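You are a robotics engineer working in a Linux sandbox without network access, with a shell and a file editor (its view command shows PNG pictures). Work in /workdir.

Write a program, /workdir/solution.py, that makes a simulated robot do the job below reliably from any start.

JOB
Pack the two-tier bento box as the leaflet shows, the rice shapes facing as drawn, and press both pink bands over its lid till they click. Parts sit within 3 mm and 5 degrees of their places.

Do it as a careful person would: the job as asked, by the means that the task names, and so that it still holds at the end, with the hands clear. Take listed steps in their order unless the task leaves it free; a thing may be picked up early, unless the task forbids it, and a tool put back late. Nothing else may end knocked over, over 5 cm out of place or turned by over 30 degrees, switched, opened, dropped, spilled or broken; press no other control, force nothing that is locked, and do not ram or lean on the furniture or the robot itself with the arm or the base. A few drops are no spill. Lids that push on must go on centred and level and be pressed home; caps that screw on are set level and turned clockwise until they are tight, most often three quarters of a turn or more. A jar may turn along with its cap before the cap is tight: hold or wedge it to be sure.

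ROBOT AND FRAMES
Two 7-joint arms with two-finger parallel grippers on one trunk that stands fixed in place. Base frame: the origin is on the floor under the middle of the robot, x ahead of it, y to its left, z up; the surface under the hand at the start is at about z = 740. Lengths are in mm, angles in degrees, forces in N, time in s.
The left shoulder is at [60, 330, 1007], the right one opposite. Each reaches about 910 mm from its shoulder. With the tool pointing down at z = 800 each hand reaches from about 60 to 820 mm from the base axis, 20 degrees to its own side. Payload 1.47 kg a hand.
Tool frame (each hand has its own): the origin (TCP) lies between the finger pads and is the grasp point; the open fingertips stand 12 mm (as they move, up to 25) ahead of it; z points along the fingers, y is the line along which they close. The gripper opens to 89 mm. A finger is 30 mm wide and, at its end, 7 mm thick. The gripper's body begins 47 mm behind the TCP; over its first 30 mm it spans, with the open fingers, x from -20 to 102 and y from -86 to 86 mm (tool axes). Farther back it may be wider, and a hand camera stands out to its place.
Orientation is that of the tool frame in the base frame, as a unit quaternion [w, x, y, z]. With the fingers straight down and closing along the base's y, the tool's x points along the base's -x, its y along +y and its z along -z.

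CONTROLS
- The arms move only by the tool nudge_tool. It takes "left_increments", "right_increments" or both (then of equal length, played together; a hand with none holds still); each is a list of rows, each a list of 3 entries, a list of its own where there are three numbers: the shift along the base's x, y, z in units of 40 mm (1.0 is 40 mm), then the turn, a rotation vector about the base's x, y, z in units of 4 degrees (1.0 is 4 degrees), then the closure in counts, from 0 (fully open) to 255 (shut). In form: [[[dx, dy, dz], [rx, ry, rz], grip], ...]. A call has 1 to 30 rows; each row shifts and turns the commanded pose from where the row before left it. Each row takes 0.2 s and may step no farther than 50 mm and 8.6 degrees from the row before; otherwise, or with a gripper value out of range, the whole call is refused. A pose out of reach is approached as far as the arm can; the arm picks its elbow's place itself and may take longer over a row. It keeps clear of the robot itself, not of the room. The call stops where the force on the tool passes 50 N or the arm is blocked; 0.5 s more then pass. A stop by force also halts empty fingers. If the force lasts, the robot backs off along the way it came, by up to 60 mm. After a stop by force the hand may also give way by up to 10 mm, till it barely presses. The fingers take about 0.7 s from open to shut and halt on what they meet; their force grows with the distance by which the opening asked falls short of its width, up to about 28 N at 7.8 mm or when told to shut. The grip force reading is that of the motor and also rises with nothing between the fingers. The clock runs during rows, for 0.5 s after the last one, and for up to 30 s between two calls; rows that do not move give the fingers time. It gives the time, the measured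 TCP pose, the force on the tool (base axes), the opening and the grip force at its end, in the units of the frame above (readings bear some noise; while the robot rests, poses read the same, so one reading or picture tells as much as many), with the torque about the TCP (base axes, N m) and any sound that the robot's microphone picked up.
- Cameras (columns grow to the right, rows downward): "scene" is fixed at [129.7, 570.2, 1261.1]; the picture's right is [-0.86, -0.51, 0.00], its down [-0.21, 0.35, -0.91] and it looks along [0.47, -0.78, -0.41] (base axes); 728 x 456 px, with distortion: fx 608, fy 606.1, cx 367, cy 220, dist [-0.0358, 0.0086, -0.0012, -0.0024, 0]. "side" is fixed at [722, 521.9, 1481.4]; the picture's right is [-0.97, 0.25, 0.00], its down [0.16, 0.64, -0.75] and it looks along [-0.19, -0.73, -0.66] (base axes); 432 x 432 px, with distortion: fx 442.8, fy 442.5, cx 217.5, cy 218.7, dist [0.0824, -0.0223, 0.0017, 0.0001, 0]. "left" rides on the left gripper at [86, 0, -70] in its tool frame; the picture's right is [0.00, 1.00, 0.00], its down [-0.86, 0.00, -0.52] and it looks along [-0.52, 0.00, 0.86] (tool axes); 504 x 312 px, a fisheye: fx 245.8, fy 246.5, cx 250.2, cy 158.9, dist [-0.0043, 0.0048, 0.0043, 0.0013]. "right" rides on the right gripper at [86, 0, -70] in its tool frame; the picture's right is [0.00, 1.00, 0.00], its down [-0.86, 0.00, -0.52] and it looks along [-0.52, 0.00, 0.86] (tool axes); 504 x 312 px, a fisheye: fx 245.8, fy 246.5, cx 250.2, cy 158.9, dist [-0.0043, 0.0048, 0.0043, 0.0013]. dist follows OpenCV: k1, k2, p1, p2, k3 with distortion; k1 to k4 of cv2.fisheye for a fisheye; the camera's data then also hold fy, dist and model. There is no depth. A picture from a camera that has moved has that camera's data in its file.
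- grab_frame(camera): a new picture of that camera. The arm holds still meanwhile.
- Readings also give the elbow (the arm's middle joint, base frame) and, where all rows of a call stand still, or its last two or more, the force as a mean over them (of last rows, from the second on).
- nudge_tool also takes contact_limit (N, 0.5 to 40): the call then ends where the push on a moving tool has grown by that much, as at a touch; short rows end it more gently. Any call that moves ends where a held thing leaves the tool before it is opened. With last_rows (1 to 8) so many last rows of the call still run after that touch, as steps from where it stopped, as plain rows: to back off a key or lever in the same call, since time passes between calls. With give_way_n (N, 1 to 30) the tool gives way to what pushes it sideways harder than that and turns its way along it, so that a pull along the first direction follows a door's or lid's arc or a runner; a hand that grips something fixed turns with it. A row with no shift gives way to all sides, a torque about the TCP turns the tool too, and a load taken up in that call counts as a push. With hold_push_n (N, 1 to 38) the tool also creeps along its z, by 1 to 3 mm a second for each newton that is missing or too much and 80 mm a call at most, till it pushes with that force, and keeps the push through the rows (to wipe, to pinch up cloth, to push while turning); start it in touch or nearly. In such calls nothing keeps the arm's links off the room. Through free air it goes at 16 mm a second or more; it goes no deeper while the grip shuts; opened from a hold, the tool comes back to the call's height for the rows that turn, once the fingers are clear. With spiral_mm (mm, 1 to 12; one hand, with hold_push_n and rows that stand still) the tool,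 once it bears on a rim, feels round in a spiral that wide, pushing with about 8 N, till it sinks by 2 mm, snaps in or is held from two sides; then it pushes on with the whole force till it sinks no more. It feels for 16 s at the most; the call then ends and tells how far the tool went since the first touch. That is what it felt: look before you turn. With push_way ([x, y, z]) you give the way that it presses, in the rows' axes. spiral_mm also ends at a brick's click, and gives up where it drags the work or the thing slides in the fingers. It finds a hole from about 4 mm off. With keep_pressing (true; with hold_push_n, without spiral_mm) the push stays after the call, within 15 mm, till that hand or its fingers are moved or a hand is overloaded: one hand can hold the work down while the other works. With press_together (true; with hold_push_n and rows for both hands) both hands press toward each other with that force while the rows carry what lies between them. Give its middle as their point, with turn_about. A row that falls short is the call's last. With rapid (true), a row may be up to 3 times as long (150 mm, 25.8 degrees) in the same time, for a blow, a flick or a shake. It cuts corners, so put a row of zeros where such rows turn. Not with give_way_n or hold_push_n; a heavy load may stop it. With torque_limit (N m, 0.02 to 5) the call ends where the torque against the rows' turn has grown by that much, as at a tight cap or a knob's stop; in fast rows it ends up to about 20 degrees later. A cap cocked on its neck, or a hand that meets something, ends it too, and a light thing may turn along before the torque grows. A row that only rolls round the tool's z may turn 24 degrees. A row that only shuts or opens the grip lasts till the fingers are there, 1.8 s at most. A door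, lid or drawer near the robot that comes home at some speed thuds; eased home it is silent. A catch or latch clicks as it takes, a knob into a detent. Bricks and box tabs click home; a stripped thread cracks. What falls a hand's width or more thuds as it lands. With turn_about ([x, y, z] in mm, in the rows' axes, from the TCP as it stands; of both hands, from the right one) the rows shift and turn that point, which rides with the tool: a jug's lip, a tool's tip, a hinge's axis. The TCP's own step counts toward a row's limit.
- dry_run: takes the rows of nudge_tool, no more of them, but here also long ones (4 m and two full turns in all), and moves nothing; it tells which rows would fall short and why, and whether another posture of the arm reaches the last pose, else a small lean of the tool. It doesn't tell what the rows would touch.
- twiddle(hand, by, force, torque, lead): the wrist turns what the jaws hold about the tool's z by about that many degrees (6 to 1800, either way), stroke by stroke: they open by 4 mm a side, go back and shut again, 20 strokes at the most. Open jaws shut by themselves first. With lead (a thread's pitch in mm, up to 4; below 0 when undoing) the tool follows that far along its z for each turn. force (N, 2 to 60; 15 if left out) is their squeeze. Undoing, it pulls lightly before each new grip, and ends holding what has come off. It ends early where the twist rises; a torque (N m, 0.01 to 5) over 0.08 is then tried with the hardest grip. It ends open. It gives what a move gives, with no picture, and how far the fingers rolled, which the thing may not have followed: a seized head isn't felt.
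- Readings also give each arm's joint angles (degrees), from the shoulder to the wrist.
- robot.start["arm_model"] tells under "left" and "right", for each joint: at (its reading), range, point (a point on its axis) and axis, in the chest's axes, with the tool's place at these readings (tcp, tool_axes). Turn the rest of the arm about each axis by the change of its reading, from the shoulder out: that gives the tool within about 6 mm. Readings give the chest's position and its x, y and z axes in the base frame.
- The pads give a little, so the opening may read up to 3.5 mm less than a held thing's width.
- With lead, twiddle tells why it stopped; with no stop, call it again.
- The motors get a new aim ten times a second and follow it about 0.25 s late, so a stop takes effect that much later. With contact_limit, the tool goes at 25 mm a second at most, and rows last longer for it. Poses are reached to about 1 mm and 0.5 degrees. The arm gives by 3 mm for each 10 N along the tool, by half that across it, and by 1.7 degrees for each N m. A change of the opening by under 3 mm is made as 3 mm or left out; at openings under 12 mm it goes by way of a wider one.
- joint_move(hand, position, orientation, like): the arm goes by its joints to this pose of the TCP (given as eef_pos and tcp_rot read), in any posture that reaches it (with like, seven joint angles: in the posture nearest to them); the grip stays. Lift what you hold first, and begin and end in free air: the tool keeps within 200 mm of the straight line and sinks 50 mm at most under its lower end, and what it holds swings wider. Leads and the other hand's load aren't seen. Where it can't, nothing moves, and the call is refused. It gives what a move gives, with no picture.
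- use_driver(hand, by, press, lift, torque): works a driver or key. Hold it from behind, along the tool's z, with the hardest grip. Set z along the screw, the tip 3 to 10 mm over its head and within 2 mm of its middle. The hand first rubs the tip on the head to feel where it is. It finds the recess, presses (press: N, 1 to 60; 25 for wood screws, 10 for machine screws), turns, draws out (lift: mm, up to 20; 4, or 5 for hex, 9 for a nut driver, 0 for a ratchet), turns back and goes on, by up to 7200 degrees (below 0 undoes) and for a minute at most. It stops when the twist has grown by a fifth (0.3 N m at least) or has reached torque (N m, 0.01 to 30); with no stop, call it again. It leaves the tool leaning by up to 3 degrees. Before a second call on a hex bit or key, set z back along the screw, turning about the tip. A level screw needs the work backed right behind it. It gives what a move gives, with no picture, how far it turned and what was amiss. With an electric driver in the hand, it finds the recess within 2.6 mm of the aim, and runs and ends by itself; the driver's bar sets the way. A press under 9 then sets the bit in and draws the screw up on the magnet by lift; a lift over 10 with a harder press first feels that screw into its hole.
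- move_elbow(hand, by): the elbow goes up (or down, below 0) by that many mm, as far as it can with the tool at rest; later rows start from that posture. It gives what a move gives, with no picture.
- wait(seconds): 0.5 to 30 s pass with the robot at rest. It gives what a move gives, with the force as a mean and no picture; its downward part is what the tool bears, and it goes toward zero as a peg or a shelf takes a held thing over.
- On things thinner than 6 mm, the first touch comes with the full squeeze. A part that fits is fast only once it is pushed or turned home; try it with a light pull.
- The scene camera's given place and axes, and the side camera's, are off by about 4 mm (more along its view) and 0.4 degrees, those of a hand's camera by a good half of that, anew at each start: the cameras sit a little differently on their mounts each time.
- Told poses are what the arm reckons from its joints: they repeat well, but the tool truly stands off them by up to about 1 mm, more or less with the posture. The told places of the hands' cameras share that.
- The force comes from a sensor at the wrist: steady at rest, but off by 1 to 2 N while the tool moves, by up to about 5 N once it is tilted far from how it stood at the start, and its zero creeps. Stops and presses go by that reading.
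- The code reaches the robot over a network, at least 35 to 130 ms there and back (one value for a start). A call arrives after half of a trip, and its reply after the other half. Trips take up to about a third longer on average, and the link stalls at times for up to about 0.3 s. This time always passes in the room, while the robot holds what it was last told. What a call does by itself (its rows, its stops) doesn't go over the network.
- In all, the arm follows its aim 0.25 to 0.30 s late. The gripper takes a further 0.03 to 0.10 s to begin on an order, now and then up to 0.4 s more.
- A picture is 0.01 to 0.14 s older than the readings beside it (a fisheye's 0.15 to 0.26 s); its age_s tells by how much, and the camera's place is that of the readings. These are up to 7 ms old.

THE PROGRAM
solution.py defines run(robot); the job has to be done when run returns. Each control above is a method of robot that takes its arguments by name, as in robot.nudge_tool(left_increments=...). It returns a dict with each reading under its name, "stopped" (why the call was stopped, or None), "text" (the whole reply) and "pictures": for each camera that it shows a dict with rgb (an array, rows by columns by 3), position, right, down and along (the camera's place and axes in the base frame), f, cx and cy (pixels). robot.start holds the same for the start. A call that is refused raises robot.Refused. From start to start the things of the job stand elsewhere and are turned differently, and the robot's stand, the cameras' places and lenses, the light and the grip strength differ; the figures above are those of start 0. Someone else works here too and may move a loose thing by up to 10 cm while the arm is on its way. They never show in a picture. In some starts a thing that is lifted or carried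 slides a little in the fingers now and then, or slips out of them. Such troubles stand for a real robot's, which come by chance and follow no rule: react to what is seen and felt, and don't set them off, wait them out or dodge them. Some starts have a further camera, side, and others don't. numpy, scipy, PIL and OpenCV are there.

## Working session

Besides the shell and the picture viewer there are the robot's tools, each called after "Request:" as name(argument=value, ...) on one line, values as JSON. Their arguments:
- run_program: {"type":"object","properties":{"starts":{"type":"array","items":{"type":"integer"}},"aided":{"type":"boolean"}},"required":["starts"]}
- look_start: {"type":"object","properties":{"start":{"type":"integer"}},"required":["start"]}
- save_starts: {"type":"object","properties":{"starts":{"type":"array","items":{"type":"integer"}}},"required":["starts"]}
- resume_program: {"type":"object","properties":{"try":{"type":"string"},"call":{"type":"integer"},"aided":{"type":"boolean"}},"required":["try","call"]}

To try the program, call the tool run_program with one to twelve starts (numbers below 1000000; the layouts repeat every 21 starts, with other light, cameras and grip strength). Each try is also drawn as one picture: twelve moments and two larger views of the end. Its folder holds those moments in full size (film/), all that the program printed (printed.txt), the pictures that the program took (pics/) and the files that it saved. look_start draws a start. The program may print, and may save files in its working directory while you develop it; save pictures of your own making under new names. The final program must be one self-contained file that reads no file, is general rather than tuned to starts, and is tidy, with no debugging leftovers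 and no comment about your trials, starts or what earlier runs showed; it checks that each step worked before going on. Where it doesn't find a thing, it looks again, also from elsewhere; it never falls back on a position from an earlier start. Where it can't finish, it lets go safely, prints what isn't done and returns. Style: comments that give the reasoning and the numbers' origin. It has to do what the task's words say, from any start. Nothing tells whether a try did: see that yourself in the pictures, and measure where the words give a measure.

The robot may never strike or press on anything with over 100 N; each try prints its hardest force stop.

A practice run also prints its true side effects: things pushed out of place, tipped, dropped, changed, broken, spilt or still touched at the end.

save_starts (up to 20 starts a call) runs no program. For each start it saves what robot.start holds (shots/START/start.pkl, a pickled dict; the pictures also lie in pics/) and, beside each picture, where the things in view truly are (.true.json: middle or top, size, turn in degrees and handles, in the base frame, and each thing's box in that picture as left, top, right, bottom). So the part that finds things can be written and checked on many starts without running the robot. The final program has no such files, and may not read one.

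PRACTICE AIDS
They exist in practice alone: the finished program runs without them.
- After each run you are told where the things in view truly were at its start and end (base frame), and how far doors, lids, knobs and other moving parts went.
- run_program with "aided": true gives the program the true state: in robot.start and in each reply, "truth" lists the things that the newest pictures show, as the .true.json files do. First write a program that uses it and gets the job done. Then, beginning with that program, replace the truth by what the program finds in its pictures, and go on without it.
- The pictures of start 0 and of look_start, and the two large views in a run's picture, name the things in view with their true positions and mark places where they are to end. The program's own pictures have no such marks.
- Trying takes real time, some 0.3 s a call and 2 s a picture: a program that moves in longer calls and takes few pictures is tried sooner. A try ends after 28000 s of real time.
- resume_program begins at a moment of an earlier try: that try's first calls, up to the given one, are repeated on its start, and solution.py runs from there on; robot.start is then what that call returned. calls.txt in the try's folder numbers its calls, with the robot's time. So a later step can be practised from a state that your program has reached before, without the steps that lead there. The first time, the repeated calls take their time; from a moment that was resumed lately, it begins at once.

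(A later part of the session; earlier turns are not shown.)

```bash
cd /workdir && cat src/f_grasps.py; cat t8.py; cat t10.py
```

```text
# --------------------------------------------------------------------------------------- grasps

# Openings: on the way in, where the pads touch, as asked for to hold, and to let go. Hard parts
# get the full grip. Food gives by 1 to 2 N a millimetre and dents from 7 N on, so it is squeezed
# by 2 to 3 mm.
Jaws = namedtuple('Jaws', 'wide width grip loose')
# pose: the tool in the thing's frame. packs: whether the thing can be put in its place with it.
Grasp = namedtuple('Grasp', 'pose jaws cost packs')
# The hand stands this far off before it takes a thing and after it has let go.
HOVER = 55.0


def grasps(tip, ways, jaws, leans, packs=True, eases=((0, 0),), cost=0.0):
    """Grasps with the fingertips at a point of the thing. Way 0 closes along its y. The hand may
    lean about the closing line, a lean over 0 raising the camera. An ease moves the tips aside
    and up."""
    return [Grasp(shift(*tip) @ turn(z=way) @ shift(z=up) @ turn(y=lean) @ DOWN @ shift(aside, 0, -tip_ahead(jaws.width)),
                  jaws, cost + (lean / 30) ** 2 + abs(aside) / 7 + up / 4, packs)
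            for way in ways for lean in leans for aside, up in eases]


def fetching(tip, ways, jaws, ups=(0, 4, 8), cost=0.0):
    """Grasps for getting a thing out of a tight or far place, onto the open table."""
    return grasps(tip, ways, jaws, (0, -15, 15, -24, 24, -33, 33, -45, 45, 57), False,
                  list(itertools.product((0, -6, 6), ups)), cost)


def laid(side, lying):
    """Grasps that were given for a thing on its side, in the thing's own frame."""
    return [grasp._replace(pose=inverse(side) @ grasp.pose, packs=False) for grasp in lying]


def round_grasps(kind, level, jaws, ups):
    """Fetching grasps for a round part: as it stands, with the tips at a level, and as it lies,
    with the tips 6 mm under its axis."""
    side, = SHAPES[kind].sides
    lying = fetching(carry(side, (level + 4) * UP) - 6 * UP, (90, 270), jaws, (0, 2), cost=1)
    return fetching(level * UP, (0,), jaws, ups) + laid(side, lying)


def rice_grasps(kind):
    """A rice shape is packed with the pads at its front and back. Its sides are nowhere so
    slanted that the pads would slip, so it can be fetched any way round."""
    shape, result = SHAPES[kind], []
    for way in range(0, shape.repeat, 15):
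        points = carry(turn(z=-way), shape.corners)
        low, high = points[:, 1].min(), points[:, 1].max()
        # Along the pads, the contacts are where the two outermost parts face each other.
        ends = [points[np.abs(points[:, 1] - end) < .3, 0].mean() for end in (low, high)]
        tip = carry(turn(z=way), np.array([np.mean(ends), (low + high) / 2, 10]))
        jaws = Jaws(*high - low + np.array([13, 0, -2.2, 6.4]))
        result += fetching(tip, (way,), jaws, cost=abs(ends[0] - ends[1]) / 15)
        if way == 0:
            result += grasps(tip, (0, 180), jaws, (0, -15, 15))
    return result


def upturned(kind, standing):
    """A part's fetching grasps, for when it is upside down."""
    return laid(SHAPES[kind].upside_down, [grasp for grasp in standing if not grasp.packs])


def wall_grasps(rim):
    """The box or the tier is pinched by the middle of a wall, 15 mm deep."""
    jaws, leans = Jaws(22, 4, 0, 14), (0, -15, 15, -25, 25)
    return (grasps((0, 46, rim - 15), (0, 180), jaws, leans)
            + grasps((85, 0, rim - 15), (90, 270), jaws, leans, cost=.5))


def ball_grasps(chord, width):
    """Only when a ball is held above its middle do the fingers fit into the tier."""
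    return (grasps((0, 0, 16.5), (0,), Jaws(38, width - 2, chord, 25.3), (0,))
            + fetching((0, 0, 8), (0,), Jaws(38, width, width - 2.5, 34), (0, 2)))


GRASPS = {
    'box': wall_grasps(45),
    'tier': wall_grasps(51),
    'lid': grasps((0, 0, 25), (90,), Jaws(66, 48, 0, 58), (0, -15, 15, -25, 25, -35, 35))
    + grasps((0, 0, 25), (0,), Jaws(32, 14, 0, 24), (0, -15, 15, -25, 25)),
    # The tips must not stand out under the band's 8 mm bar, or they would land on the lid.
    'band': grasps((0, 0, 95), (90,), Jaws(40, 22, 0, 28), (0,))
    + fetching((0, 0, 90), (90,), Jaws(40, 22, 0, 32), (0,))
    + [grasp for y in (-51, 51)
       for grasp in laid(FLAT, grasps((66, y, 3), (0, 180), Jaws(24, 4, 0, 16), (0, 20, 35, 45, 55)))],
    # A divider that lies flat is taken by its long edges, with the fingers' corners down on the
    # table, and stood on its end. From there it can be taken by its faces.
    'divider': grasps((0, 0, 22), (90,), Jaws(17, 4, 0, 12), (0, -15, 15, -25, 25, -45, 45), eases=((0, 0), (0, 3)))
    + [grasp for lean in (0, 20, 45) for grasp in laid(FLAT, grasps(
        (16.5, lean / 3, 15.5 * np.sin(np.radians(lean)) - 1.8), (90,), Jaws(45, 33, 0, 42), (lean,)))],
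    'heart': rice_grasps('heart'),
    'triangle': rice_grasps('triangle'),
    # There is no room for fingers beside a cup in the tier, so it is packed from within: the
    # leaning fingers dip one corner in and spread.
    'cup': grasps((0, 0, 14), (0,), Jaws(14, 21.5, 24, 14), (36, 49), eases=((15, 0),), cost=-3)
    + round_grasps('cup', 11, Jaws(52, 39, 37.5, 47), (0, 3)),
    'roll': grasps((0, 0, 19.5), (0,), Jaws(47, 35.3, 33, 37.5), (0,))
    + round_grasps('roll', 11, Jaws(47, 35.3, 33, 42), (0, 4, 8)),
    'pot': grasps((0, 0, 21), (0,), Jaws(42, 29.4, 27.5, 32), (0,))
    + round_grasps('pot', 16, Jaws(42, 29.4, 27.5, 36), (0, 4)),
    'fish cake': grasps((0, 0, 13), (0,), Jaws(46, 33.8, 31, 36), (0,))
    + round_grasps('fish cake', 8, Jaws(46, 33.8, 31, 41), (0, 3, 6)),
    'tomato': ball_grasps(21, 25.8),
    'meatball': ball_grasps(21.6, 26.4),
}
GRASPS.update({kind: GRASPS[kind] + upturned(kind, GRASPS[kind]) for kind in SLICES})
GRASPS['cup'] += upturned('cup', fetching(11.5 * UP, (0,), Jaws(52, 34.5, 32.5, 46), (0,)))
GRASPS['pot'] += upturned('pot', fetching(18 * UP, (0,), Jaws(42, 26, 22.5, 36), (0, 4)))

# What the leaflet shows, in its order. Places are in the holder's frame: x along it to the
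# right, y to the back. The tier's compartments are too narrow for the fingers' outer bosses, so
# some food is let go from a small drop, or tilted with its inner edge down and the hand leaning
# away from the wall.
Step = namedtuple('Step', 'kind holder place drop tilt', defaults=(1.0, 0))
STEPS = [
    Step('divider', 'box', (-28.3, 0, 4), 0), Step('divider', 'box', (28.3, 0, 4), 0),
    Step('heart', 'box', (-57, 0, 4)), Step('triangle', 'box', (0, 0, 4)), Step('heart', 'box', (57, 0, 4)),
    Step('tier', 'box', (0, 0, 39), 0),
    Step('divider', 'tier', (-28.3, 0, 10), 0), Step('divider', 'tier', (28.3, 0, 10), 0),
    Step('cup', 'tier', (-57, 21.5, 10)), Step('cup', 'tier', (-57, -21.5, 10)),
    Step('meatball', 'tier', (-57, 21.5, 11.5), 3.5), Step('tomato', 'tier', (-57, -21.5, 11.5), 3.5),
    Step('roll', 'tier', (0, 21.5, 10), 7.5), Step('roll', 'tier', (0, -21.5, 10), 7.5),
    Step('fish cake', 'tier', (57, -21, 10), 1, 20), Step('pot', 'tier', (57, 21, 10), 3.5, 13),
    Step('lid', 'tier', (0, 0, 45), 0),
    Step('band', 'lid', (-55.3, 0, -74), 0), Step('band', 'lid', (55.3, 0, -74), 0),
]
# Points on top of the hard parts at which the fingertips feel whether they are down.
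FEEL = {'divider': [(0, -18, 33), (0, 18, 33)], 'tier': [(-72, -46, 51), (72, 46, 51)],
        'lid': [(-68, -32, 15), (68, 32, 15)], 'band': [(0, 0, 100)]}


def releases(step):
    """The poses, in the holder's frame, at which a step's part may be let go."""
    x, y, z = step.place
    shape = SHAPES[step.kind]
    inner_edge = (x, y - np.sign(y) * shape.radius, z)
    pose = shift(z=step.drop) @ about(inner_edge, turn(x=np.sign(y) * step.tilt)) @ shift(x, y, z)
    return [pose @ turn(z=yaw) for yaw in range(0, 360, shape.repeat or (180 if step.tilt else 90))]


def backed_off(tool, by):
    """The tool drawn back as steeply as it can without its pads touching what is between them."""
    return shift(*by * unit(UP - tool[:3, 1] * tool[2, 1])) @ tool


def difficulty(hand, tool, opening, thing, tight):
    """What speaks against a hand coming in to a pose. The boxes round the hand are a little
    generous, so a gap of just under nothing may do, but under the tight one it costs much."""
    # A hand leaning by over 63 degrees has its wrist down among the parts.
    if tool[2, 2] > -.45:
        return np.inf
    gap = 8.0
    for by in (0, 12, 30, HOVER):
        gap = min(gap, hand.gap(backed_off(tool, by), opening, thing, gap))
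        if gap < -.7:
            return np.inf
    hemmed = all(any(hand.gap(shift(*by * way) @ backed_off(tool, HOVER), opening, thing, 8) < 8 for by in (35, 70))
                 for way in (UP, -tool[:3, 2]))
    low = hand.posture(tool)
    high = low and hand.posture(backed_off(tool, HOVER), low[0])
    cost = (8 - gap) / 4 + 3 * max(tight - gap, 0) + 3 * hemmed + tilt_of(tool @ DOWN) / 40
    return low[1] + cost if high else np.inf


class Carry:
    """How a hand takes a thing and where it lets it go. held: the thing in the tool's frame.
    choice: which of the goals it goes to. goal: the thing's pose on release, which may differ from
    that by a symmetry. If it is packed: the step, and release, the goal in the holder's frame."""

    def __init__(self, hand, thing, jaws, held=None, choice=None, goal=None):
        self.hand, self.thing, self.jaws, self.held, self.choice, self.goal = hand, thing, jaws, held, choice, goal
        self.step = self.release = None
        # Where the thing came from, and how often it was offered to its place.
        self.origin, self.offers = None, 0


def plan_carry(hands, thing, goals, packing):
    """The easiest Carry to one of the goals, or None. hands and goals come with a cost each. A
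    grip that has failed on the thing before costs more. For what has fallen into a tight place,
    the jaws may come in with only 2.5 mm to spare on each side."""
    best, lowest = None, np.inf
    usable = [grasp for grasp in GRASPS[thing.kind] if grasp.packs == packing or not (packing or thing.kind in FOOD)]
    usable += [grasp._replace(jaws=grasp.jaws._replace(wide=grasp.jaws.width + 5), cost=grasp.cost + 4)
               for grasp in usable if thing.fallen and grasp.jaws.wide > grasp.jaws.width]
    for grasp, (hand, cost) in itertools.product(sorted(usable, key=lambda grasp: grasp.cost), hands):
        cost += grasp.cost
        if cost + 1 > lowest:
            continue
        helds = [inverse(symmetry @ grasp.pose) for symmetry in thing.shape.symmetries]
        takes = [difficulty(hand, thing.pose @ inverse(held), grasp.jaws.wide, thing, 2)
                 + 2 * sum(tried.hand is hand and np.allclose(tried.held, held) for tried in thing.tried)
                 for held in helds]
        cost, held, widest = cost + min(takes), helds[np.argmin(takes)], max(grasp.jaws.grip, grasp.jaws.loose)
        for choice, (goal, extra) in enumerate(goals):
            if cost + extra < lowest:
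                tool = goal @ grasp.pose
                total = cost + extra + difficulty(hand, tool, widest, thing, 0 if packing else 2)
                if total < lowest:
                    best, lowest = Carry(hand, thing, grasp.jaws, held, choice, tool @ held), total
    return best
from rv import *
def logg(p,pts): return np.log(sample(cv2.GaussianBlur(p.rgb[...,1],(0,0),.6),p.pixels(pts))+8)
def rings(p,top):
    r,a=np.mgrid[3:11:.5,0:2*np.pi:.1];w=np.stack([np.cos(a),np.sin(a),0*a],-1);t=np.cross(UP,w);P=r[...,None]*w
    d=[(logg(p,carry(top,P+.6*v))-logg(p,carry(top,P-.6*v))).std() for v in(w,t)]
    return d[0]/d[1]
def ragged(p,top):
    out=[]
    for s in(-1,1):
        nrm=np.array([s*.773,-.635,0]);al=np.array([s*.635,.773,0]);tip=np.array([0,-15.7,0])+4.7*nrm
        i,l=np.mgrid[0:5:.5,2:26:.4];L=logg(p,carry(top,tip-i[...,None]*nrm+l[...,None]*al))
        out.append((L-ndimage.gaussian_filter1d(L,2.5,axis=1)).std(1).max())
    g=np.stack(np.mgrid[-10:10:.5,-8:10:.4,:1],-1)[:,:,0];L=logg(p,carry(top,g))
    return np.mean(out),np.mean(out)/(L-ndimage.gaussian_filter1d(L,2.5,axis=1)).std()
O={}
for d in sorted(sum((glob.glob(f'runs/{a}_*') for a in sys.argv[1:]),[])):
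    R=Run(d[5:].replace('start',''))
    for n in list(R.F)[12:-1]:
        eye=(R.F[n]['tool']@MOUNT)[:3,3]
        for t in R.things(n+1):
            v=eye-carry(t.pose,t.shape.height*UP)
            if t.kind not in SLICES or np.linalg.norm(v)>160 or angle_between(v,UP)>4 or any(k in('tier','lid') and q[2,3]>t.pose[2,3]+5 and distance(q,t.pose)<120 for k,q in R.F[n]['things']): continue
            tr=[u for u in R.truth(n) if u.kind==t.kind and distance(u.pose,t.pose)<8];up=not tr or tr[0].t['tilt']<90
            p=R.pic(n);pose=fit(t,t.pose,[p],[],STANDING,(6,4,2,2),p).pose;top=pose@shift(z=t.shape.height)
            O.setdefault((t.kind,up),[]).append(ragged(p,top) if t.kind=='heart' else (rings(p,top),))
for k,v in sorted(O.items()):
    v=np.array(v);print(k,len(v),*[np.percentile(c,(0,5,25,50,100)).round(3).tolist() if len(v)>8 else np.sort(c).round(3).tolist() for c in v.T])
from rv import *
g=np.stack(np.mgrid[-12:12:.4,-10:12:.4,:1],-1)[:,:,0];m=np.hypot(g[...,0],g[...,1]-1)<10
def feats(p,top):
    c=np.log(sample(p.rgb,p.pixels(carry(top,g)))+8);L=c[...,1];A=c[...,0]-c[...,1]
    G=lambda x,s:cv2.GaussianBlur(x,(0,0),s/.4);bp=lambda x,a,b:(G(x,a)-G(x,b))[m]
    red=bp(c[...,0],.3,2);gr=bp(L,.3,2)
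    return bp(L,.2,.6).std()/bp(L,1.2,3).std(), (red@gr)/(gr@gr), bp(A,1,3).std(), ((gr-gr.mean())**3).mean()/gr.std()**3
for d in sorted(sum((glob.glob(f'runs/{a}_*') for a in sys.argv[1:]),[])):
    R=Run(d[5:].replace('start',''));O={}
    for n in list(R.F)[12:-1]:
        eye=(R.F[n]['tool']@MOUNT)[:3,3]
        if any(k=='tier' and q[2,3]>770 for k,q in R.F[n]['things']): break
        for t in R.truth(n):
            v=eye-carry(t.pose,26*UP)
            if t.kind!='heart' or np.linalg.norm(v)>170 or angle_between(v,UP)>33 or t.t['tilt']%180>3 or t.pose[2,3]>752: continue
            p=R.pic(n);top=t.pose@shift(z=26)@turn(z=t.t['tilt'])
            if p.shows(carry(top,g)).all(): O.setdefault(t.t['tilt']>90,[]).append(feats(p,top))
    for k,v in sorted(O.items()): print(d[-2:],'DOWN' if k else 'up  ',len(v),*[' %.3f %.3f %.3f |'%tuple(np.percentile(c,(0,50,100))) for c in np.array(v).T])
```

```bash
cd /workdir && cat src/a_base.py; cat src/b_shapes.py
```

```text
"""Packs the two-tier bento box as its leaflet shows.

The hand cameras survey the table and every part is fitted to its outline in the pictures. The
box is carried to a clear place that both arms reach. Each part is then fetched with a grasp that
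is planned round its neighbours, set down on the way where it has to be gripped otherwise, put in
its place, measured there and corrected if need be. Lengths are in mm, angles in degrees, forces
in N; a pose is a 4 x 4 matrix in the base frame unless its name says otherwise.
"""
import itertools
from collections import namedtuple
from contextlib import contextmanager
from functools import lru_cache

import cv2
import numpy as np
from scipy import ndimage
from scipy.optimize import least_squares
from scipy.sparse.csgraph import dijkstra
from scipy.spatial import ConvexHull, cKDTree
from scipy.spatial.transform import Rotation

TABLE = 740.0
UP = np.array([0.0, 0.0, 1.0])


class Setback(Exception):
    """A step did not work out; the job looks again and has another go."""


# ---------------------------------------------------------------------------------------- poses

def shift(x=0.0, y=0.0, z=0.0):
    pose = np.eye(4)
    pose[:3, 3] = x, y, z
    return pose


def turn(x=0.0, y=0.0, z=0.0):
    """The pose of a rotation vector."""
    pose = np.eye(4)
    pose[:3, :3] = cv2.Rodrigues(np.radians([x, y, z], dtype=float))[0]
    return pose


def inverse(pose):
    return np.linalg.inv(pose)


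def carry(pose, points):
    return points @ pose[:3, :3].T + pose[:3, 3]


def unit(vectors):
    return vectors / np.maximum(np.linalg.norm(vectors, axis=-1, keepdims=True), 1e-9)


def rotation_between(a, b):
    """The rotation vector, in base axes, that turns pose a into pose b."""
    return Rotation.from_matrix(b[:3, :3] @ a[:3, :3].T).as_rotvec(degrees=True)


def angle_between(a, b):
    return np.degrees(np.arccos(np.clip(unit(a) @ unit(b), -1, 1)))


def distance(a, b):
    return np.linalg.norm(a[:3, 3] - b[:3, 3])


def yaw_of(pose):
    return np.degrees(np.arctan2(pose[1, 0] - pose[0, 1], pose[0, 0] + pose[1, 1]))


def tilt_of(pose):
    return angle_between(pose[:3, 2], UP)


def wrap(angle, period=360):
    return (angle + period / 2) % period - period / 2


def about(point, rotation):
    """The motion that turns about a point."""
    return shift(*point) @ rotation @ shift(*-np.asarray(point))


def ramp(value, zero, one):
    return np.clip((value - zero) / (one - zero), 0, 1)


# Fingers straight down, closing along y.
DOWN = turn(y=180)


# --------------------------------------------------------------------------------------- shapes
# Each part is a few convex pieces, with its origin in the middle of its foot. The sizes were
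# measured on the parts with the hand cameras and the jaws.

def prism(circles, levels):
    """Corners of the hull of circles (x, y, radius), at levels (z, how far drawn in)."""
    angles = np.radians(np.arange(0, 360, 11.25))
    points = np.array([(x + max(r - inset, 0) * np.cos(a), y + max(r - inset, 0) * np.sin(a), z)
                       for x, y, r in circles for z, inset in levels for a in angles])
    flat = len(levels) == 1
    return points[ConvexHull(points[:, :2] if flat else points).vertices]


def slab(half_x, half_y, heights, round_by=0.0, x=0.0, y=0.0):
    corners = [(x + i * (half_x - round_by), y + j * (half_y - round_by), round_by)
               for i in (-1, 1) for j in (-1, 1)]
    return prism(corners, [(z, 0) for z in heights])


def lathe(profile):
    """A body of revolution from its (radius, z) pairs."""
    return prism([(0, 0, 50)], [(z, 50 - r) for r, z in profile])


def ball(radius, middle):
    """A ball whose middle stands so high over its flat foot."""
    rise = np.linspace(np.arcsin(-middle / radius), np.pi / 2, 14)
    return lathe(zip(radius * np.cos(rise), middle + radius * np.sin(rise)))


def walls(foot, rim):
    """Floor and 4 mm walls of the box or the tier."""
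    return ([slab(87, 48, (foot, foot + 4))]
            + [slab(2, 48, (foot, rim), x=85 * s) for s in (-1, 1)]
            + [slab(87, 2, (foot, rim), y=46 * s) for s in (-1, 1)])


def skin(corners, step):
    """Points about a step apart all over a convex piece."""
    points = [corners]
    for triangle in corners[ConvexHull(corners).simplices]:
        n = int(np.ptp(triangle, axis=0).max() * 1.5 / step) + 1
        i, j = np.triu_indices(n + 1)
        points.append(np.stack([i, j - i, n - j], 1) / n @ triangle)
    points = np.vstack(points)
    return points[np.unique(np.round(points / step), axis=0, return_index=True)[1]]


class Shape:
    """looks: (colour, piece) pairs whose outlines show in a picture. solids: what is in the way.
    section: the height at which the part is searched for. repeat: the turn after which it looks
    the same, 0 if it is round. sides: the turns that lay it on each side that it may fall on."""

    def __init__(self, looks, section, repeat, solids=None, sides=(), step=2.0):
        self.looks, self.section, self.repeat, self.sides = looks, section, repeat, sides
        self.solids = solids or [piece for _, piece in looks]
        self.bounds = np.array([(piece.min(0), piece.max(0)) for piece in self.solids])
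        self.corners = np.vstack(self.solids)
        self.skin = np.vstack([skin(piece, step) for piece in self.solids])
        self.height = self.corners[:, 2].max()
        self.middle = np.array([0, 0, self.height / 2])
        self.radius = np.linalg.norm(self.corners[:, :2], axis=1).max()
        self.symmetries = [turn(z=yaw) for yaw in range(0, 360, repeat or 15)]
        self.upside_down = shift(z=self.height) @ turn(y=180)


RICE_LEVELS = [(0, 2.5), (1, .7), (3, 0), (23, 0), (25.2, .8), (26.2, 2.5)]
# The leaflet leans back by 30 degrees, and others stand in line with it. The origin is its
# lower right corner.
LEAFLETS = np.array([(x, y, z) for y in (0, 900) for x, z in ((0, 0), (150, 260), (170, 0))], float)

LYING, FLAT = turn(x=90), turn(y=90)

SHAPES = {
    'leaflets': Shape([], 0, 360, [LEAFLETS], step=7),
    'tray': Shape([('slate', slab(160, 87, (0, 9), 14))], 9, 180, step=4),
    'box': Shape([('red', slab(83.2, 45, (44,), 3))], 44, 180,
                 walls(0, 45) + [slab(11, 54, (1, 8), x=55 * s) for s in (-1, 1)]),
    'tier': Shape([('red', slab(83.2, 45, (50,), 3))], 50, 180, walls(6, 51) + [slab(82, 43, (0, 6))]),
    'lid': Shape([('red', slab(23.5, 6.7, (15, 36.3), 1.5)), ('lacquer', slab(87, 48, (11.5,), 6.5))], 30, 180,
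                 [slab(24, 7, (14, 39)), slab(87, 48, (0, 15))]),
    'band': Shape([('pink', slab(11, 53, (92, 100)))]
                  + [('pink', slab(11, 2, (0, 92), y=51 * s)) for s in (-1, 1)], 96, 180, sides=[FLAT]),
    'divider': Shape([('green', slab(2, 43.5, (0, 33)))], 28, 180, sides=[FLAT, LYING]),
    'rack': Shape([], 0, 180, [slab(85, 32, (0, 8)), slab(85, 32, (8, 20))]),
    # Two lobes and a tip; the tip points along -y.
    'heart': Shape([('rose', prism([(10.3 * s, 8.3, 12), (0, -15.7, 4.7)], RICE_LEVELS)) for s in (-1, 1)],
                   16, 360, sides=[LYING @ turn(z=roll) for roll in (-50.6, 50.6, 180)]),
    # The origin is under its red dot, and one corner points along +y.
    'triangle': Shape([('white', prism([(-14.2, -8.2, 8.5), (14.2, -8.2, 8.5), (0, 16.4, 8.5)], RICE_LEVELS)),
                       ('red', lathe([(5, 26), (5, 26.4)]))], 16, 120, sides=[LYING]),
    'cup': Shape([('orange', lathe([(14.7, 0), (20.2, 20)]))], 15, 0, sides=[turn(x=75)]),
    'roll': Shape([('yellow', lathe([(16.5, 0), (17.6, 1.2), (17.6, 24.6), (16.5, 25.8)]))], 16, 0, sides=[LYING]),
    'pot': Shape([('blue', lathe([(14.7, 18), (14.7, 27), (13.7, 28)])), ('sauce', lathe([(12, 0), (12, 18)]))],
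                 22, 0, sides=[turn(x=82)]),
    'fish cake': Shape([('white', lathe([(16, 0), (16.9, 1), (16.9, 19), (16, 20)]))], 15, 0, sides=[LYING]),
    'tomato': Shape([('tomato', ball(12.9, 12))], 13, 0),
    'meatball': Shape([('brown', ball(13.2, 12.3))], 13, 0),
}
# Against the tier's red lining only the cup's bright rim stands out.
PACKED_CUP = Shape([('rim', lathe([(20.2, 20)]))], 20, 0, SHAPES['cup'].solids)
# A divider is also the same upside down.
SHAPES['divider'].symmetries += [shift(z=33) @ turn(x=180), shift(z=33) @ turn(y=180)]
BALLS = ('tomato', 'meatball')
# These have the same outline either way up.
SLICES = ('heart', 'triangle', 'roll', 'fish cake')
FOOD = ('cup', 'pot') + SLICES + BALLS


class Thing:
    def __init__(self, kind, pose):
        self.kind, self.shape, self.pose = kind, SHAPES[kind], pose
        self.score = 0.0
        # Pictures taken since it last moved.
        self.pictures = []
        # The carries that were begun on it where it stands.
        self.tried = []
        # Whether it was found in the same place twice running.
        self.steady = False
        # Whether it has gone missing, and the poses at which it may have left the hand.
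        self.missing, self.traces = False, []
        # Whether it has ever fallen, so that it may be any way up and on top of anything.
        self.fallen = False
        # Whether it may not be down on its seat.
        self.unseated = False
        # Parts that sit in it without play, and so help to measure it.
        self.riders = []
        self.skinned = None, None

    @property
    def skin(self):
        """Points all over it, and their lowest and highest coordinates."""
        if self.skinned[0] is not self.pose:
            points = carry(self.pose, self.shape.skin)
            self.skinned = self.pose, (points, points.min(0), points.max(0))
        return self.skinned[1]

    @property
    def middle(self):
        return carry(self.pose, self.shape.middle)


# ---------------------------------------------------------------------------------- the gripper

def tip_ahead(opening):
    """How far the fingertips stand ahead of the TCP: the fingers swing on 55 mm links."""
    return np.sqrt(55 ** 2 - (opening / 2 - 8.93) ** 2) - 29.94


@lru_cache(maxsize=None)
def hand_boxes(opening):
    """Low and high corners of boxes round the gripper, in the tool frame, as the other hand's
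    camera shows it. The first eight are the fingers and their links."""
    pad, tip = opening / 2, tip_ahead(opening)
    finger = [((-15.5, pad, tip - 40), (15.5, pad + 7, tip)),
              ((-8, pad, tip - 42), (8, pad + 13.2, tip - 7.5)),
              ((-15, pad, tip - 64), (15, pad + 17, tip - 40)),
              ((-8, pad, -90), (8, 55 + .36 * opening, tip - 50))]
    mirrored = [((x0, -y1, z0), (x1, -y0, z1)) for (x0, y0, z0), (x1, y1, z1) in finger]
    body = [((-25, -53, -100), (31, 53, -47)), ((-38, -55, -180), (38, 55, -100)),
            ((-40, -40, -303), (40, 40, -180)), ((-57, -17, -123), (-30, 17, -80))]
    camera = [((73, -15, -101), (112, 15, -63)), ((30, -6, -128), (85, 6, -85))]
    return np.array(finger + mirrored + body + camera)


def box_corners(boxes):
    pick = np.array(list(itertools.product((0, 1), repeat=3)))
    return boxes[:, pick, np.arange(3)]
```

```bash
cd /workdir && cat src/c_camera.py
```

```text
# ------------------------------------------------------------------------------------- pictures

# Colours after white balance, as angle and length of (log R/G, log B/G) and as brightness:
# (hue, its spread, least and most length, least and most brightness), read off the parts.
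COLOURS = {
    'red': (-3, 11, .40, 9, 20, 999),
    'tomato': (-8, 9, .60, 9, 50, 999),
    'orange': (-27, 14, .58, 9, 30, 999),
    'brown': (-25, 19, -1, .85, -99, 999),
    'yellow': (-78, 18, .55, 9, 40, 999),
    'green': (-128, 32, .25, 9, 15, 999),
    'blue': (122, 30, .50, 9, 30, 999),
    'slate': (130, 40, .08, .50, 25, 200),
    'pink': (19, 15, .17, 9, 50, 999),
    'rose': (12, 13, .17, .9, 40, 999),
    'white': (0, 999, -1, .24, 80, 999),
    'rim': (-29, 14, .30, 9, 70, 999),
    # The black lid mirrors the lamps, so it may be of any brightness.
    'lacquer': (0, 999, -1, .11, -99, 999),
    'sauce': (0, 999, -1, 9, -99, 36),
}
# The camera's nominal place on the gripper; the columns are the picture's right, down and along.
MOUNT = shift(86, 0, -70) @ turn(y=-31.16) @ turn(z=90)
# Edges of one open finger that show against anything (tool frame), and how many points on each.
FINGER_EDGES = [((-10.99, 44.83, 11.74), (9.01, 44.74, 11.63), 20),
                ((-13.92, 44.43, 7.01), (-13.43, 44.20, -17.97), 24),
                ((16.35, 51.18, 9.12), (16.87, 50.85, 1.16), 10),
                ((10.75, 56.38, -7.17), (11.45, 55.89, -19.17), 14),
                ((15.08, 50.00, 11.35), (15.04, 47.80, 11.36), 5)]


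def fisheye(lens, points):
    """Pixels of points in the camera's own frame."""
    across = np.maximum(np.hypot(points[..., 0], points[..., 1]), 1e-9)
    angle = np.arctan2(across, points[..., 2])
    square, k = angle * angle, lens['dist']
    scale = angle * (1 + square * (k[0] + square * (k[1] + square * (k[2] + square * k[3])))) / across
    return np.stack([lens['f'] * scale * points[..., 0] + lens['cx'],
                     lens['fy'] * scale * points[..., 1] + lens['cy']], -1)


def sample(image, pixels):
    pixels = pixels.astype(np.float32)
    return cv2.remap(image, pixels[..., 0], pixels[..., 1], cv2.INTER_LINEAR)


def peak(rows, index):
    """Where the parabola through each row's entry and its two neighbours peaks."""
    index = np.clip(index, 1, rows.shape[1] - 2)
    a, b, c = (rows[np.arange(len(rows)), index + i] for i in (-1, 0, 1))
    return index + np.clip((a - c) / (2 * np.minimum(a - 2 * b + c, -1e-6)), -1, 1)


def find_mount(frames):
    """The camera's true place on the gripper, from where the open fingers show. In the mean of
    many frames the room blurs away and the dark fingers stay sharp."""
    grey = np.mean([frame['rgb'].mean(2) for frame in frames], 0)
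    edges = [(np.linspace(a, b, n) * (1, s, 1), s) for s in (-1, 1) for a, b, n in FINGER_EDGES]
    points = np.vstack([p for p, _ in edges])
    along = np.vstack([np.gradient(p, axis=0) for p, _ in edges])
    middles = np.vstack([np.tile((5, 47 * s, -5), (len(p), 1)) for p, s in edges])

    def mount(error):
        return MOUNT @ shift(*error[:3]) @ turn(*-error[3:])

    def pixels(error, which=points):
        return fisheye(frames[0], carry(inverse(mount(error)), which))

    error = np.zeros(6)
    for reach in (14, 6, 3, 2):
        at = pixels(error)
        normal = unit(pixels(error, points + along) - at)[:, ::-1] * (-1, 1)
        normal *= np.sign(((at - pixels(error, middles)) * normal).sum(1))[:, None]
        steps = np.arange(-reach - 1, reach + 1.1, .25)
        line = at[:, None] + normal[:, None] * steps[:, None]
        profile = ndimage.map_coordinates(grey, [line[..., 1], line[..., 0]])
        rise = profile[:, 6:] - profile[:, :-6]
        seen = at + normal * (steps[3] + .25 * peak(rise, rise.argmax(1)))[:, None]
        # Mounts are off by about 2.5 mm and 0.25 degrees; edges are good to 0.6 px.
        error = least_squares(lambda e: np.r_[((pixels(e) - seen) * normal).sum(1),
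                                              .6 * e[:3] / 2.5, .6 * e[3:] / .25],
                              error, loss='soft_l1', f_scale=.5).x
    return mount(error)


def find_white(frames):
    """Gains that make paper and plaster neutral. They are the pale things that stand behind the
    parts; glare on the wood would mislead."""
    behind = np.mgrid[900:1400:15, -700:600:15, TABLE:TABLE + 1].reshape(3, -1).T
    pale = []
    for frame in frames:
        pixels = fisheye(frame, carry(inverse(frame['tool'] @ MOUNT), behind))
        inside = (np.abs(pixels - (250, 100)) < (215, 92)).all(1)
        pale.append(frame['rgb'][tuple(pixels[inside, ::-1].astype(int).T)] + 1.0)
    pale = np.vstack(pale)
    pale = pale[(pale.min(1) > .7 * pale.max(1)) & (pale.max(1) < 250) & (pale.min(1) > 100)]
    return np.median(pale.mean(1, keepdims=True) / pale, 0) if len(pale) > 30 else np.ones(3)


class View:
    """What a hand's camera has before it, with the tool at a pose and the jaws at an opening."""

    def __init__(self, lens, tool, opening, mount):
        self.lens, self.tool = lens, tool
        self.eye, self.to_camera = (tool @ mount)[:3, 3], inverse(tool @ mount)
        # The lens lights a circle of 265 px; the fingers and the gripper's body hide the rest.
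        self.clear = np.zeros(lens['rgb'].shape[:2], np.uint8)
        cv2.circle(self.clear, (round(lens['cx']), round(lens['cy'])), 255, 1, -1)
        self.clear[:2] = self.clear[292:] = self.clear[:, :3] = self.clear[:, -3:] = 0
        for box in box_corners(hand_boxes(round(opening))[:8]):
            self.paint(self.clear, carry(tool, box), 0, 2)

    def pixels(self, points):
        return fisheye(self.lens, carry(self.to_camera, points))

    def outline(self, corners, step):
        """Points a step apart on a convex piece's outline, with their outward normals."""
        rays = corners - self.eye
        ahead = unit(unit(rays).mean(0))
        right = unit(np.cross(ahead, (.31, .89, .33)))
        flat = rays @ np.array([right, np.cross(ahead, right)]).T / np.maximum(rays @ ahead, 1)[:, None]
        loop = corners[cv2.convexHull(flat.astype(np.float32), returnPoints=False)[:, 0]]
        sides = np.roll(loop, -1, 0) - loop
        # Lengths as they show: a side that runs along the ray gets no points.
        lengths = np.linalg.norm(np.cross(sides, unit(loop - self.eye)), axis=1) + 1e-9
        ends = np.cumsum(lengths)
        at = np.arange(min(step, ends[-1]) / 2, ends[-1], step)
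        side = np.searchsorted(ends, at)
        points = loop[side] + sides[side] * (1 - (ends[side] - at) / lengths[side])[:, None]
        return points, unit(np.cross(sides[side], points - self.eye))

    def paint(self, mask, corners, value, grow):
        points, _ = self.outline(corners, 3)
        if carry(self.to_camera, points)[:, 2].max() > 0:
            polygon = [np.round(self.pixels(points)).astype(np.int32)]
            cv2.fillPoly(mask, polygon, value)
            cv2.polylines(mask, polygon, True, value, 2 * grow)

    def shows(self, points):
        pixels = np.round(self.pixels(points)).astype(int)
        rows, columns = self.clear.shape
        return self.clear[np.clip(pixels[..., 1], 0, rows - 1), np.clip(pixels[..., 0], 0, columns - 1)] > 0


class Picture(View):
    """A hand camera's frame, to which the tool's pose and opening of that moment were added."""

    def __init__(self, frame, mount, white):
        super().__init__(frame, frame['tool'], frame['opening'], mount)
        self.rgb = (frame['rgb'] * white).astype(np.float32)
        smooth = cv2.GaussianBlur(self.rgb, (0, 0), .7)
        logs = np.log(smooth + 8)
        a, b = logs[..., 0] - logs[..., 1], logs[..., 2] - logs[..., 1]
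        self.hue, self.vivid, self.bright = np.degrees(np.arctan2(b, a)), np.hypot(a, b), smooth.max(2)
        self.shares = {}

    def unlike_wood(self, brown):
        """The meatball has the wood's hue, but it is speckled, and by 0.1 to 0.3 more vivid than
        the wood round it, which stays under 0.4."""
        vivid = np.where(brown, np.minimum(self.vivid, .4), 0)
        around = cv2.resize(cv2.medianBlur((255 * vivid[::4, ::4]).astype(np.uint8), 25), vivid.shape[::-1]) / 255
        around = np.maximum(around, np.median(vivid[brown]) if brown.any() else 0)
        grey = np.log(self.rgb.sum(2) + 24)
        speckle = np.abs(cv2.GaussianBlur(grey, (0, 0), 1) - cv2.GaussianBlur(grey, (0, 0), 2.5))
        speckle = cv2.GaussianBlur(np.minimum(speckle, .08), (0, 0), 1.5)
        return np.sqrt(ramp(cv2.GaussianBlur(self.vivid, (0, 0), 1) - around, 0, .15) * ramp(speckle, .005, .04))

    def share(self, colour):
        """How much each pixel is of that colour, 0 to 1."""
        if colour not in self.shares:
            hue, spread, dull, vivid, dark, bright = COLOURS[colour]
            share = ramp(np.abs(wrap(self.hue - hue)), 1.3 * spread, .7 * spread)
            share *= ramp(self.vivid, dull - .05, dull + .05) * ramp(self.vivid, vivid + .05, vivid - .05)
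            share *= ramp(self.bright, dark - 12, dark + 12) * ramp(self.bright, bright + 12, bright - 12)
            if colour == 'brown':
                share *= self.unlike_wood(share > .5)
            if colour == 'white':
                # Glare makes the wood and the tray pale too, but seldom quite as pale.
                share *= ramp(self.vivid, .35, .07) * (1 - self.share('slate') * ramp(self.bright, 175, 145))
            self.shares[colour] = share.astype(np.float32)
        return self.shares[colour]


def hidden(points, eye, things, grow=.5):
    """Which points have one of the things between them and the eye."""
    result = np.zeros(len(points), bool)
    for thing in things:
        to_thing = inverse(thing.pose)
        start = carry(to_thing, points)[:, None]
        way = carry(to_thing, eye) - start
        way = np.where(np.abs(way) < 1e-6, 1e-6, way)
        low = (thing.shape.bounds[:, 0] - grow - start) / way
        high = (thing.shape.bounds[:, 1] + grow - start) / way
        enter, leave = np.minimum(low, high).max(2), np.maximum(low, high).min(2)
        result |= ((np.maximum(enter, .01) < leave) & (enter < 1)).any(1)
    return result


# ------------------------------------------------------------------------------------- fitting

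# How far a fit may stray from its start: x, y, z, then the turns about them.
STANDING = np.array([30, 30, .02, .02, .02, 60])
ROUGH = np.array([30, 30, 2, .02, .02, 60])
FREE = np.array([30, 30, 10, 25, 25, 60])
NEARLY_STANDING = np.array([30, 30, .7, .02, .02, 60])
# Brightness counts half as much as colour, since shadows and glare make edges too.
EDGE_WEIGHTS = (np.eye(3) - .5 / 3).astype(np.float32)
# Where a stronger edge lies close by (a highlight on the box's black rim, the inner side of a
# cup's rim), only this change of red, green and blue counts.
EDGE_CHANGES = {'red': (-1, .5, .5), 'rim': (-.5, -1, 0)}


def visible_outline(thing, pose, picture, others):
    """For each colour the points of a thing's outline that a picture shows, with normals."""
    for rider in thing.riders:
        yield from visible_outline(rider, pose @ inverse(thing.pose) @ rider.pose, picture, others)
    others = [other for other in others if other is not thing]
    pieces = [(colour, carry(pose, piece)) for colour, piece in thing.shape.looks]
    step = np.clip(thing.shape.radius / 12, 2, 8)
    outlines = [picture.outline(piece, step) for _, piece in pieces]
    for i, ((colour, _), (points, normals)) in enumerate(zip(pieces, outlines)):
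        keep = picture.shows(points + 2 * normals) & picture.shows(points)
        if not keep.any():
            continue
        keep &= ~hidden(points, picture.eye, others)
        probes = picture.pixels(points + normals)
        for j, (loop, _) in enumerate(outlines):
            # A piece that stands on another colour keeps its outline there.
            if j != i and (pieces[j][0] == colour or j < i):
                polygon = picture.pixels(loop).astype(np.float32)
                keep &= [cv2.pointPolygonTest(polygon, tuple(p), False) < 0 for p in probes.tolist()]
        if keep.any():
            yield colour, points[keep], normals[keep]


def find_edges(picture, colour, points, normals, reach):
    """Looks across an outline, up to reach px, for the step from a colour to anything else.
    Returns the offsets in px, px per mm, how well each step fits, and the colour's step at the
    outline itself, both 0 to 1."""
    at = picture.pixels(points)
    across = picture.pixels(points + normals) - at
    scale = np.linalg.norm(across, axis=1)
    steps = np.arange(-reach - 6, reach + 6.1, .5)
    line = at[:, None] + unit(across)[:, None] * steps[:, None]
    rise = ndimage.gaussian_filter1d(sample(picture.rgb, line), 1.4, axis=1, order=1)
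    if colour in EDGE_CHANGES:
        rise = np.maximum(rise @ EDGE_CHANGES[colour], 0)
    else:
        rise = np.linalg.norm(rise @ EDGE_WEIGHTS, axis=2)
    rise, steps = 2 * rise[:, 12:-12], steps[12:-12]
    share = ndimage.uniform_filter1d(sample(picture.share(colour), line), 5, axis=1)
    # Colours are compared 2 px to either side; the meatball's speckle takes 5 px to fade.
    apart = 10 if colour == 'brown' else 4
    inside, outside = (share[:, 12 + way:12 + way + len(steps)] for way in (-4, apart))
    contrast = .15 + .25 * inside + .6 * np.maximum(inside - outside, 0)
    crest = rise >= ndimage.maximum_filter1d(rise, 3, axis=1)
    crest[:, [0, -1]] = False
    merit = crest * np.sqrt(rise) * contrast * np.exp(-.5 * (steps / reach) ** 2)
    best, rows = merit.argmax(1), np.arange(len(at))
    quality = crest[rows, best] * ramp(rise[rows, best], 1, 9) * contrast[rows, best]
    return steps[0] + .5 * peak(rise, best), scale, quality, (inside - outside)[:, len(steps) // 2]


class Fit:
    """edges: the share of the outline that lies on an edge. contrast: how much more of the
    thing's colour shows just inside the outline than just outside. weakest: edges, for the sides
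    that fit worst; a box that was moved lengthwise still has its long sides on edges."""

    def __init__(self, pose, edges=0.0, contrast=0.0, weakest=0.0):
        self.pose, self.edges, self.weakest = pose, edges, weakest
        self.merit = max(contrast, 0) * edges ** .5
        self.all_round = weakest > .45 * edges


def fit(thing, start, pictures, others, freedom, reaches=(6, 4, 2.5, 2, 2), anchor=None):
    """Moves a pose until the thing's outlines lie on edges. The arm's told pose errs by about
    0.5 mm and 0.3 degrees, so the thing may show a little aside in each picture. It may not in
    the anchor picture: the pose then holds for the tool as it stood for that one."""
    # A cup is modelled as solid, but a ball shows in it.
    harmless = ('leaflets', 'tray') + ('cup',) * (thing.kind in BALLS)
    others = [o for o in others if o.kind not in harmless and distance(o.pose, start) < o.shape.radius + 220]
    slack = [.01 if p is anchor else .5 + .005 * np.linalg.norm(p.eye - start[:3, 3]) for p in pictures]
    prior = np.diag(np.r_[freedom, np.repeat(slack, 3)] ** -2.0)
    pose, moved = start, np.zeros(len(prior))
    for reach in reaches:
        middle, rows = carry(pose, thing.shape.middle), []
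        for i, picture in enumerate(pictures):
            aside = slice(6 + 3 * i, 9 + 3 * i)
            for colour, points, normals in visible_outline(thing, shift(*moved[aside]) @ pose, picture, others):
                offset, scale, quality, contrast = find_edges(picture, colour, points, normals, reach)
                slope = np.zeros((len(points), len(moved)))
                slope[:, :3] = slope[:, aside] = normals
                slope[:, 3:6] = np.radians(np.cross(points - middle, normals))
                rows.append(np.c_[offset, quality, contrast, scale, slope * scale[:, None]])
        if not rows:
            return Fit(pose)
        rows = np.vstack(rows)
        (offset, quality, contrast, scale), slope, step = rows.T[:4], rows[:, 4:], np.zeros(len(moved))
        for spread in np.array([1, .6, .35, .25]) * reach:
            # Neighbouring points share their errors, so each counts as good to 2 px only.
            weight = quality / (1 + ((offset - slope @ step) / spread) ** 2) / 4
            step = np.linalg.solve(slope.T * weight @ slope + prior, slope.T * weight @ offset - prior @ moved)
        moved += step
        pose = shift(*step[:3]) @ about(middle, turn(*step[3:6])) @ pose
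    if not thing.shape.repeat:
        pose = pose @ turn(z=-yaw_of(inverse(start) @ pose))
    on_edge = quality * np.exp(-.5 * ((offset - slope @ step) / np.maximum(.7, .5 * scale)) ** 2)
    facing = (unit(slope[:, :2]) @ turn(z=yaw_of(pose))[:2, :2]) ** 4
    weakest = (on_edge @ facing / (facing.sum(0) + 1)).min()
    return Fit(pose, on_edge.mean(), contrast.sum() / (len(rows) + 10), weakest)


def mottle(picture, pose, finer_than):
    """How much the brightness varies, over less than so many mm, on a disc of 9 mm round a pose."""
    grid = np.stack(np.mgrid[-9:9.1:.5, -9:9.1:.5, :1], -1)[:, :, 0]
    green = np.log(sample(picture.rgb, picture.pixels(carry(pose, grid)))[..., 1] + 8)
    fine = cv2.GaussianBlur(green, (0, 0), .8) - cv2.GaussianBlur(green, (0, 0), 2 * finer_than)
    return fine[np.linalg.norm(grid, axis=2) < 9].std()


def ball_in_cup(thing, picture):
    """The pose of a ball in its cup, seen from above, or None. Cup and ball are of much the same
    colour, but an empty cup is plain (a mottle of up to 0.1, a ball's 0.2 and more), and the ball's edge
    mirrors the cup's rim as a thin bright ring."""
    middle = thing.pose @ shift(z=13)
    if mottle(picture, middle, 5) < .145:
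        return None
    green, angles = np.log(picture.rgb[..., 1] + 8), np.radians(np.arange(0, 360, 6))
    centres = np.mgrid[-5.5:5.6:.25, -5.5:5.6:.25, :1].reshape(3, -1).T
    inner, ring, outer = (sample(green, picture.pixels(carry(
        middle, centres[:, None] + (thing.shape.radius + more) * np.c_[np.cos(angles), np.sin(angles), 0 * angles])))
        for more in (-1, .2, 1.4))
    ridge = (np.clip(ring - inner, -.3, .3) + np.clip(ring - outer, -.3, .3)).mean(1)
    return thing.pose @ shift(*centres[ridge.argmax()])


def uncertainty(thing, view, others):
    """By how many mm a fit of a standing thing may err in a view. Points are good to 1.5 px each,
    but the thing's height and all its edges may also be off together, by 0.7 mm."""
    known = np.diag(np.array([4, 4, .7, 4, .7]) ** -2.0)
    for _, points, normals in visible_outline(thing, thing.pose, view, others):
        lever = np.cross(points - thing.middle, normals)[:, 2] / 70
        scale = view.lens['f'] / np.linalg.norm(points - view.eye, axis=1) / 1.5
        rows = np.c_[normals, lever, np.ones(len(points))] * scale[:, None]
        known = known + rows.T @ rows
    return np.sqrt(np.diag(inverse(known))[[0, 1, 3]].sum())
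```

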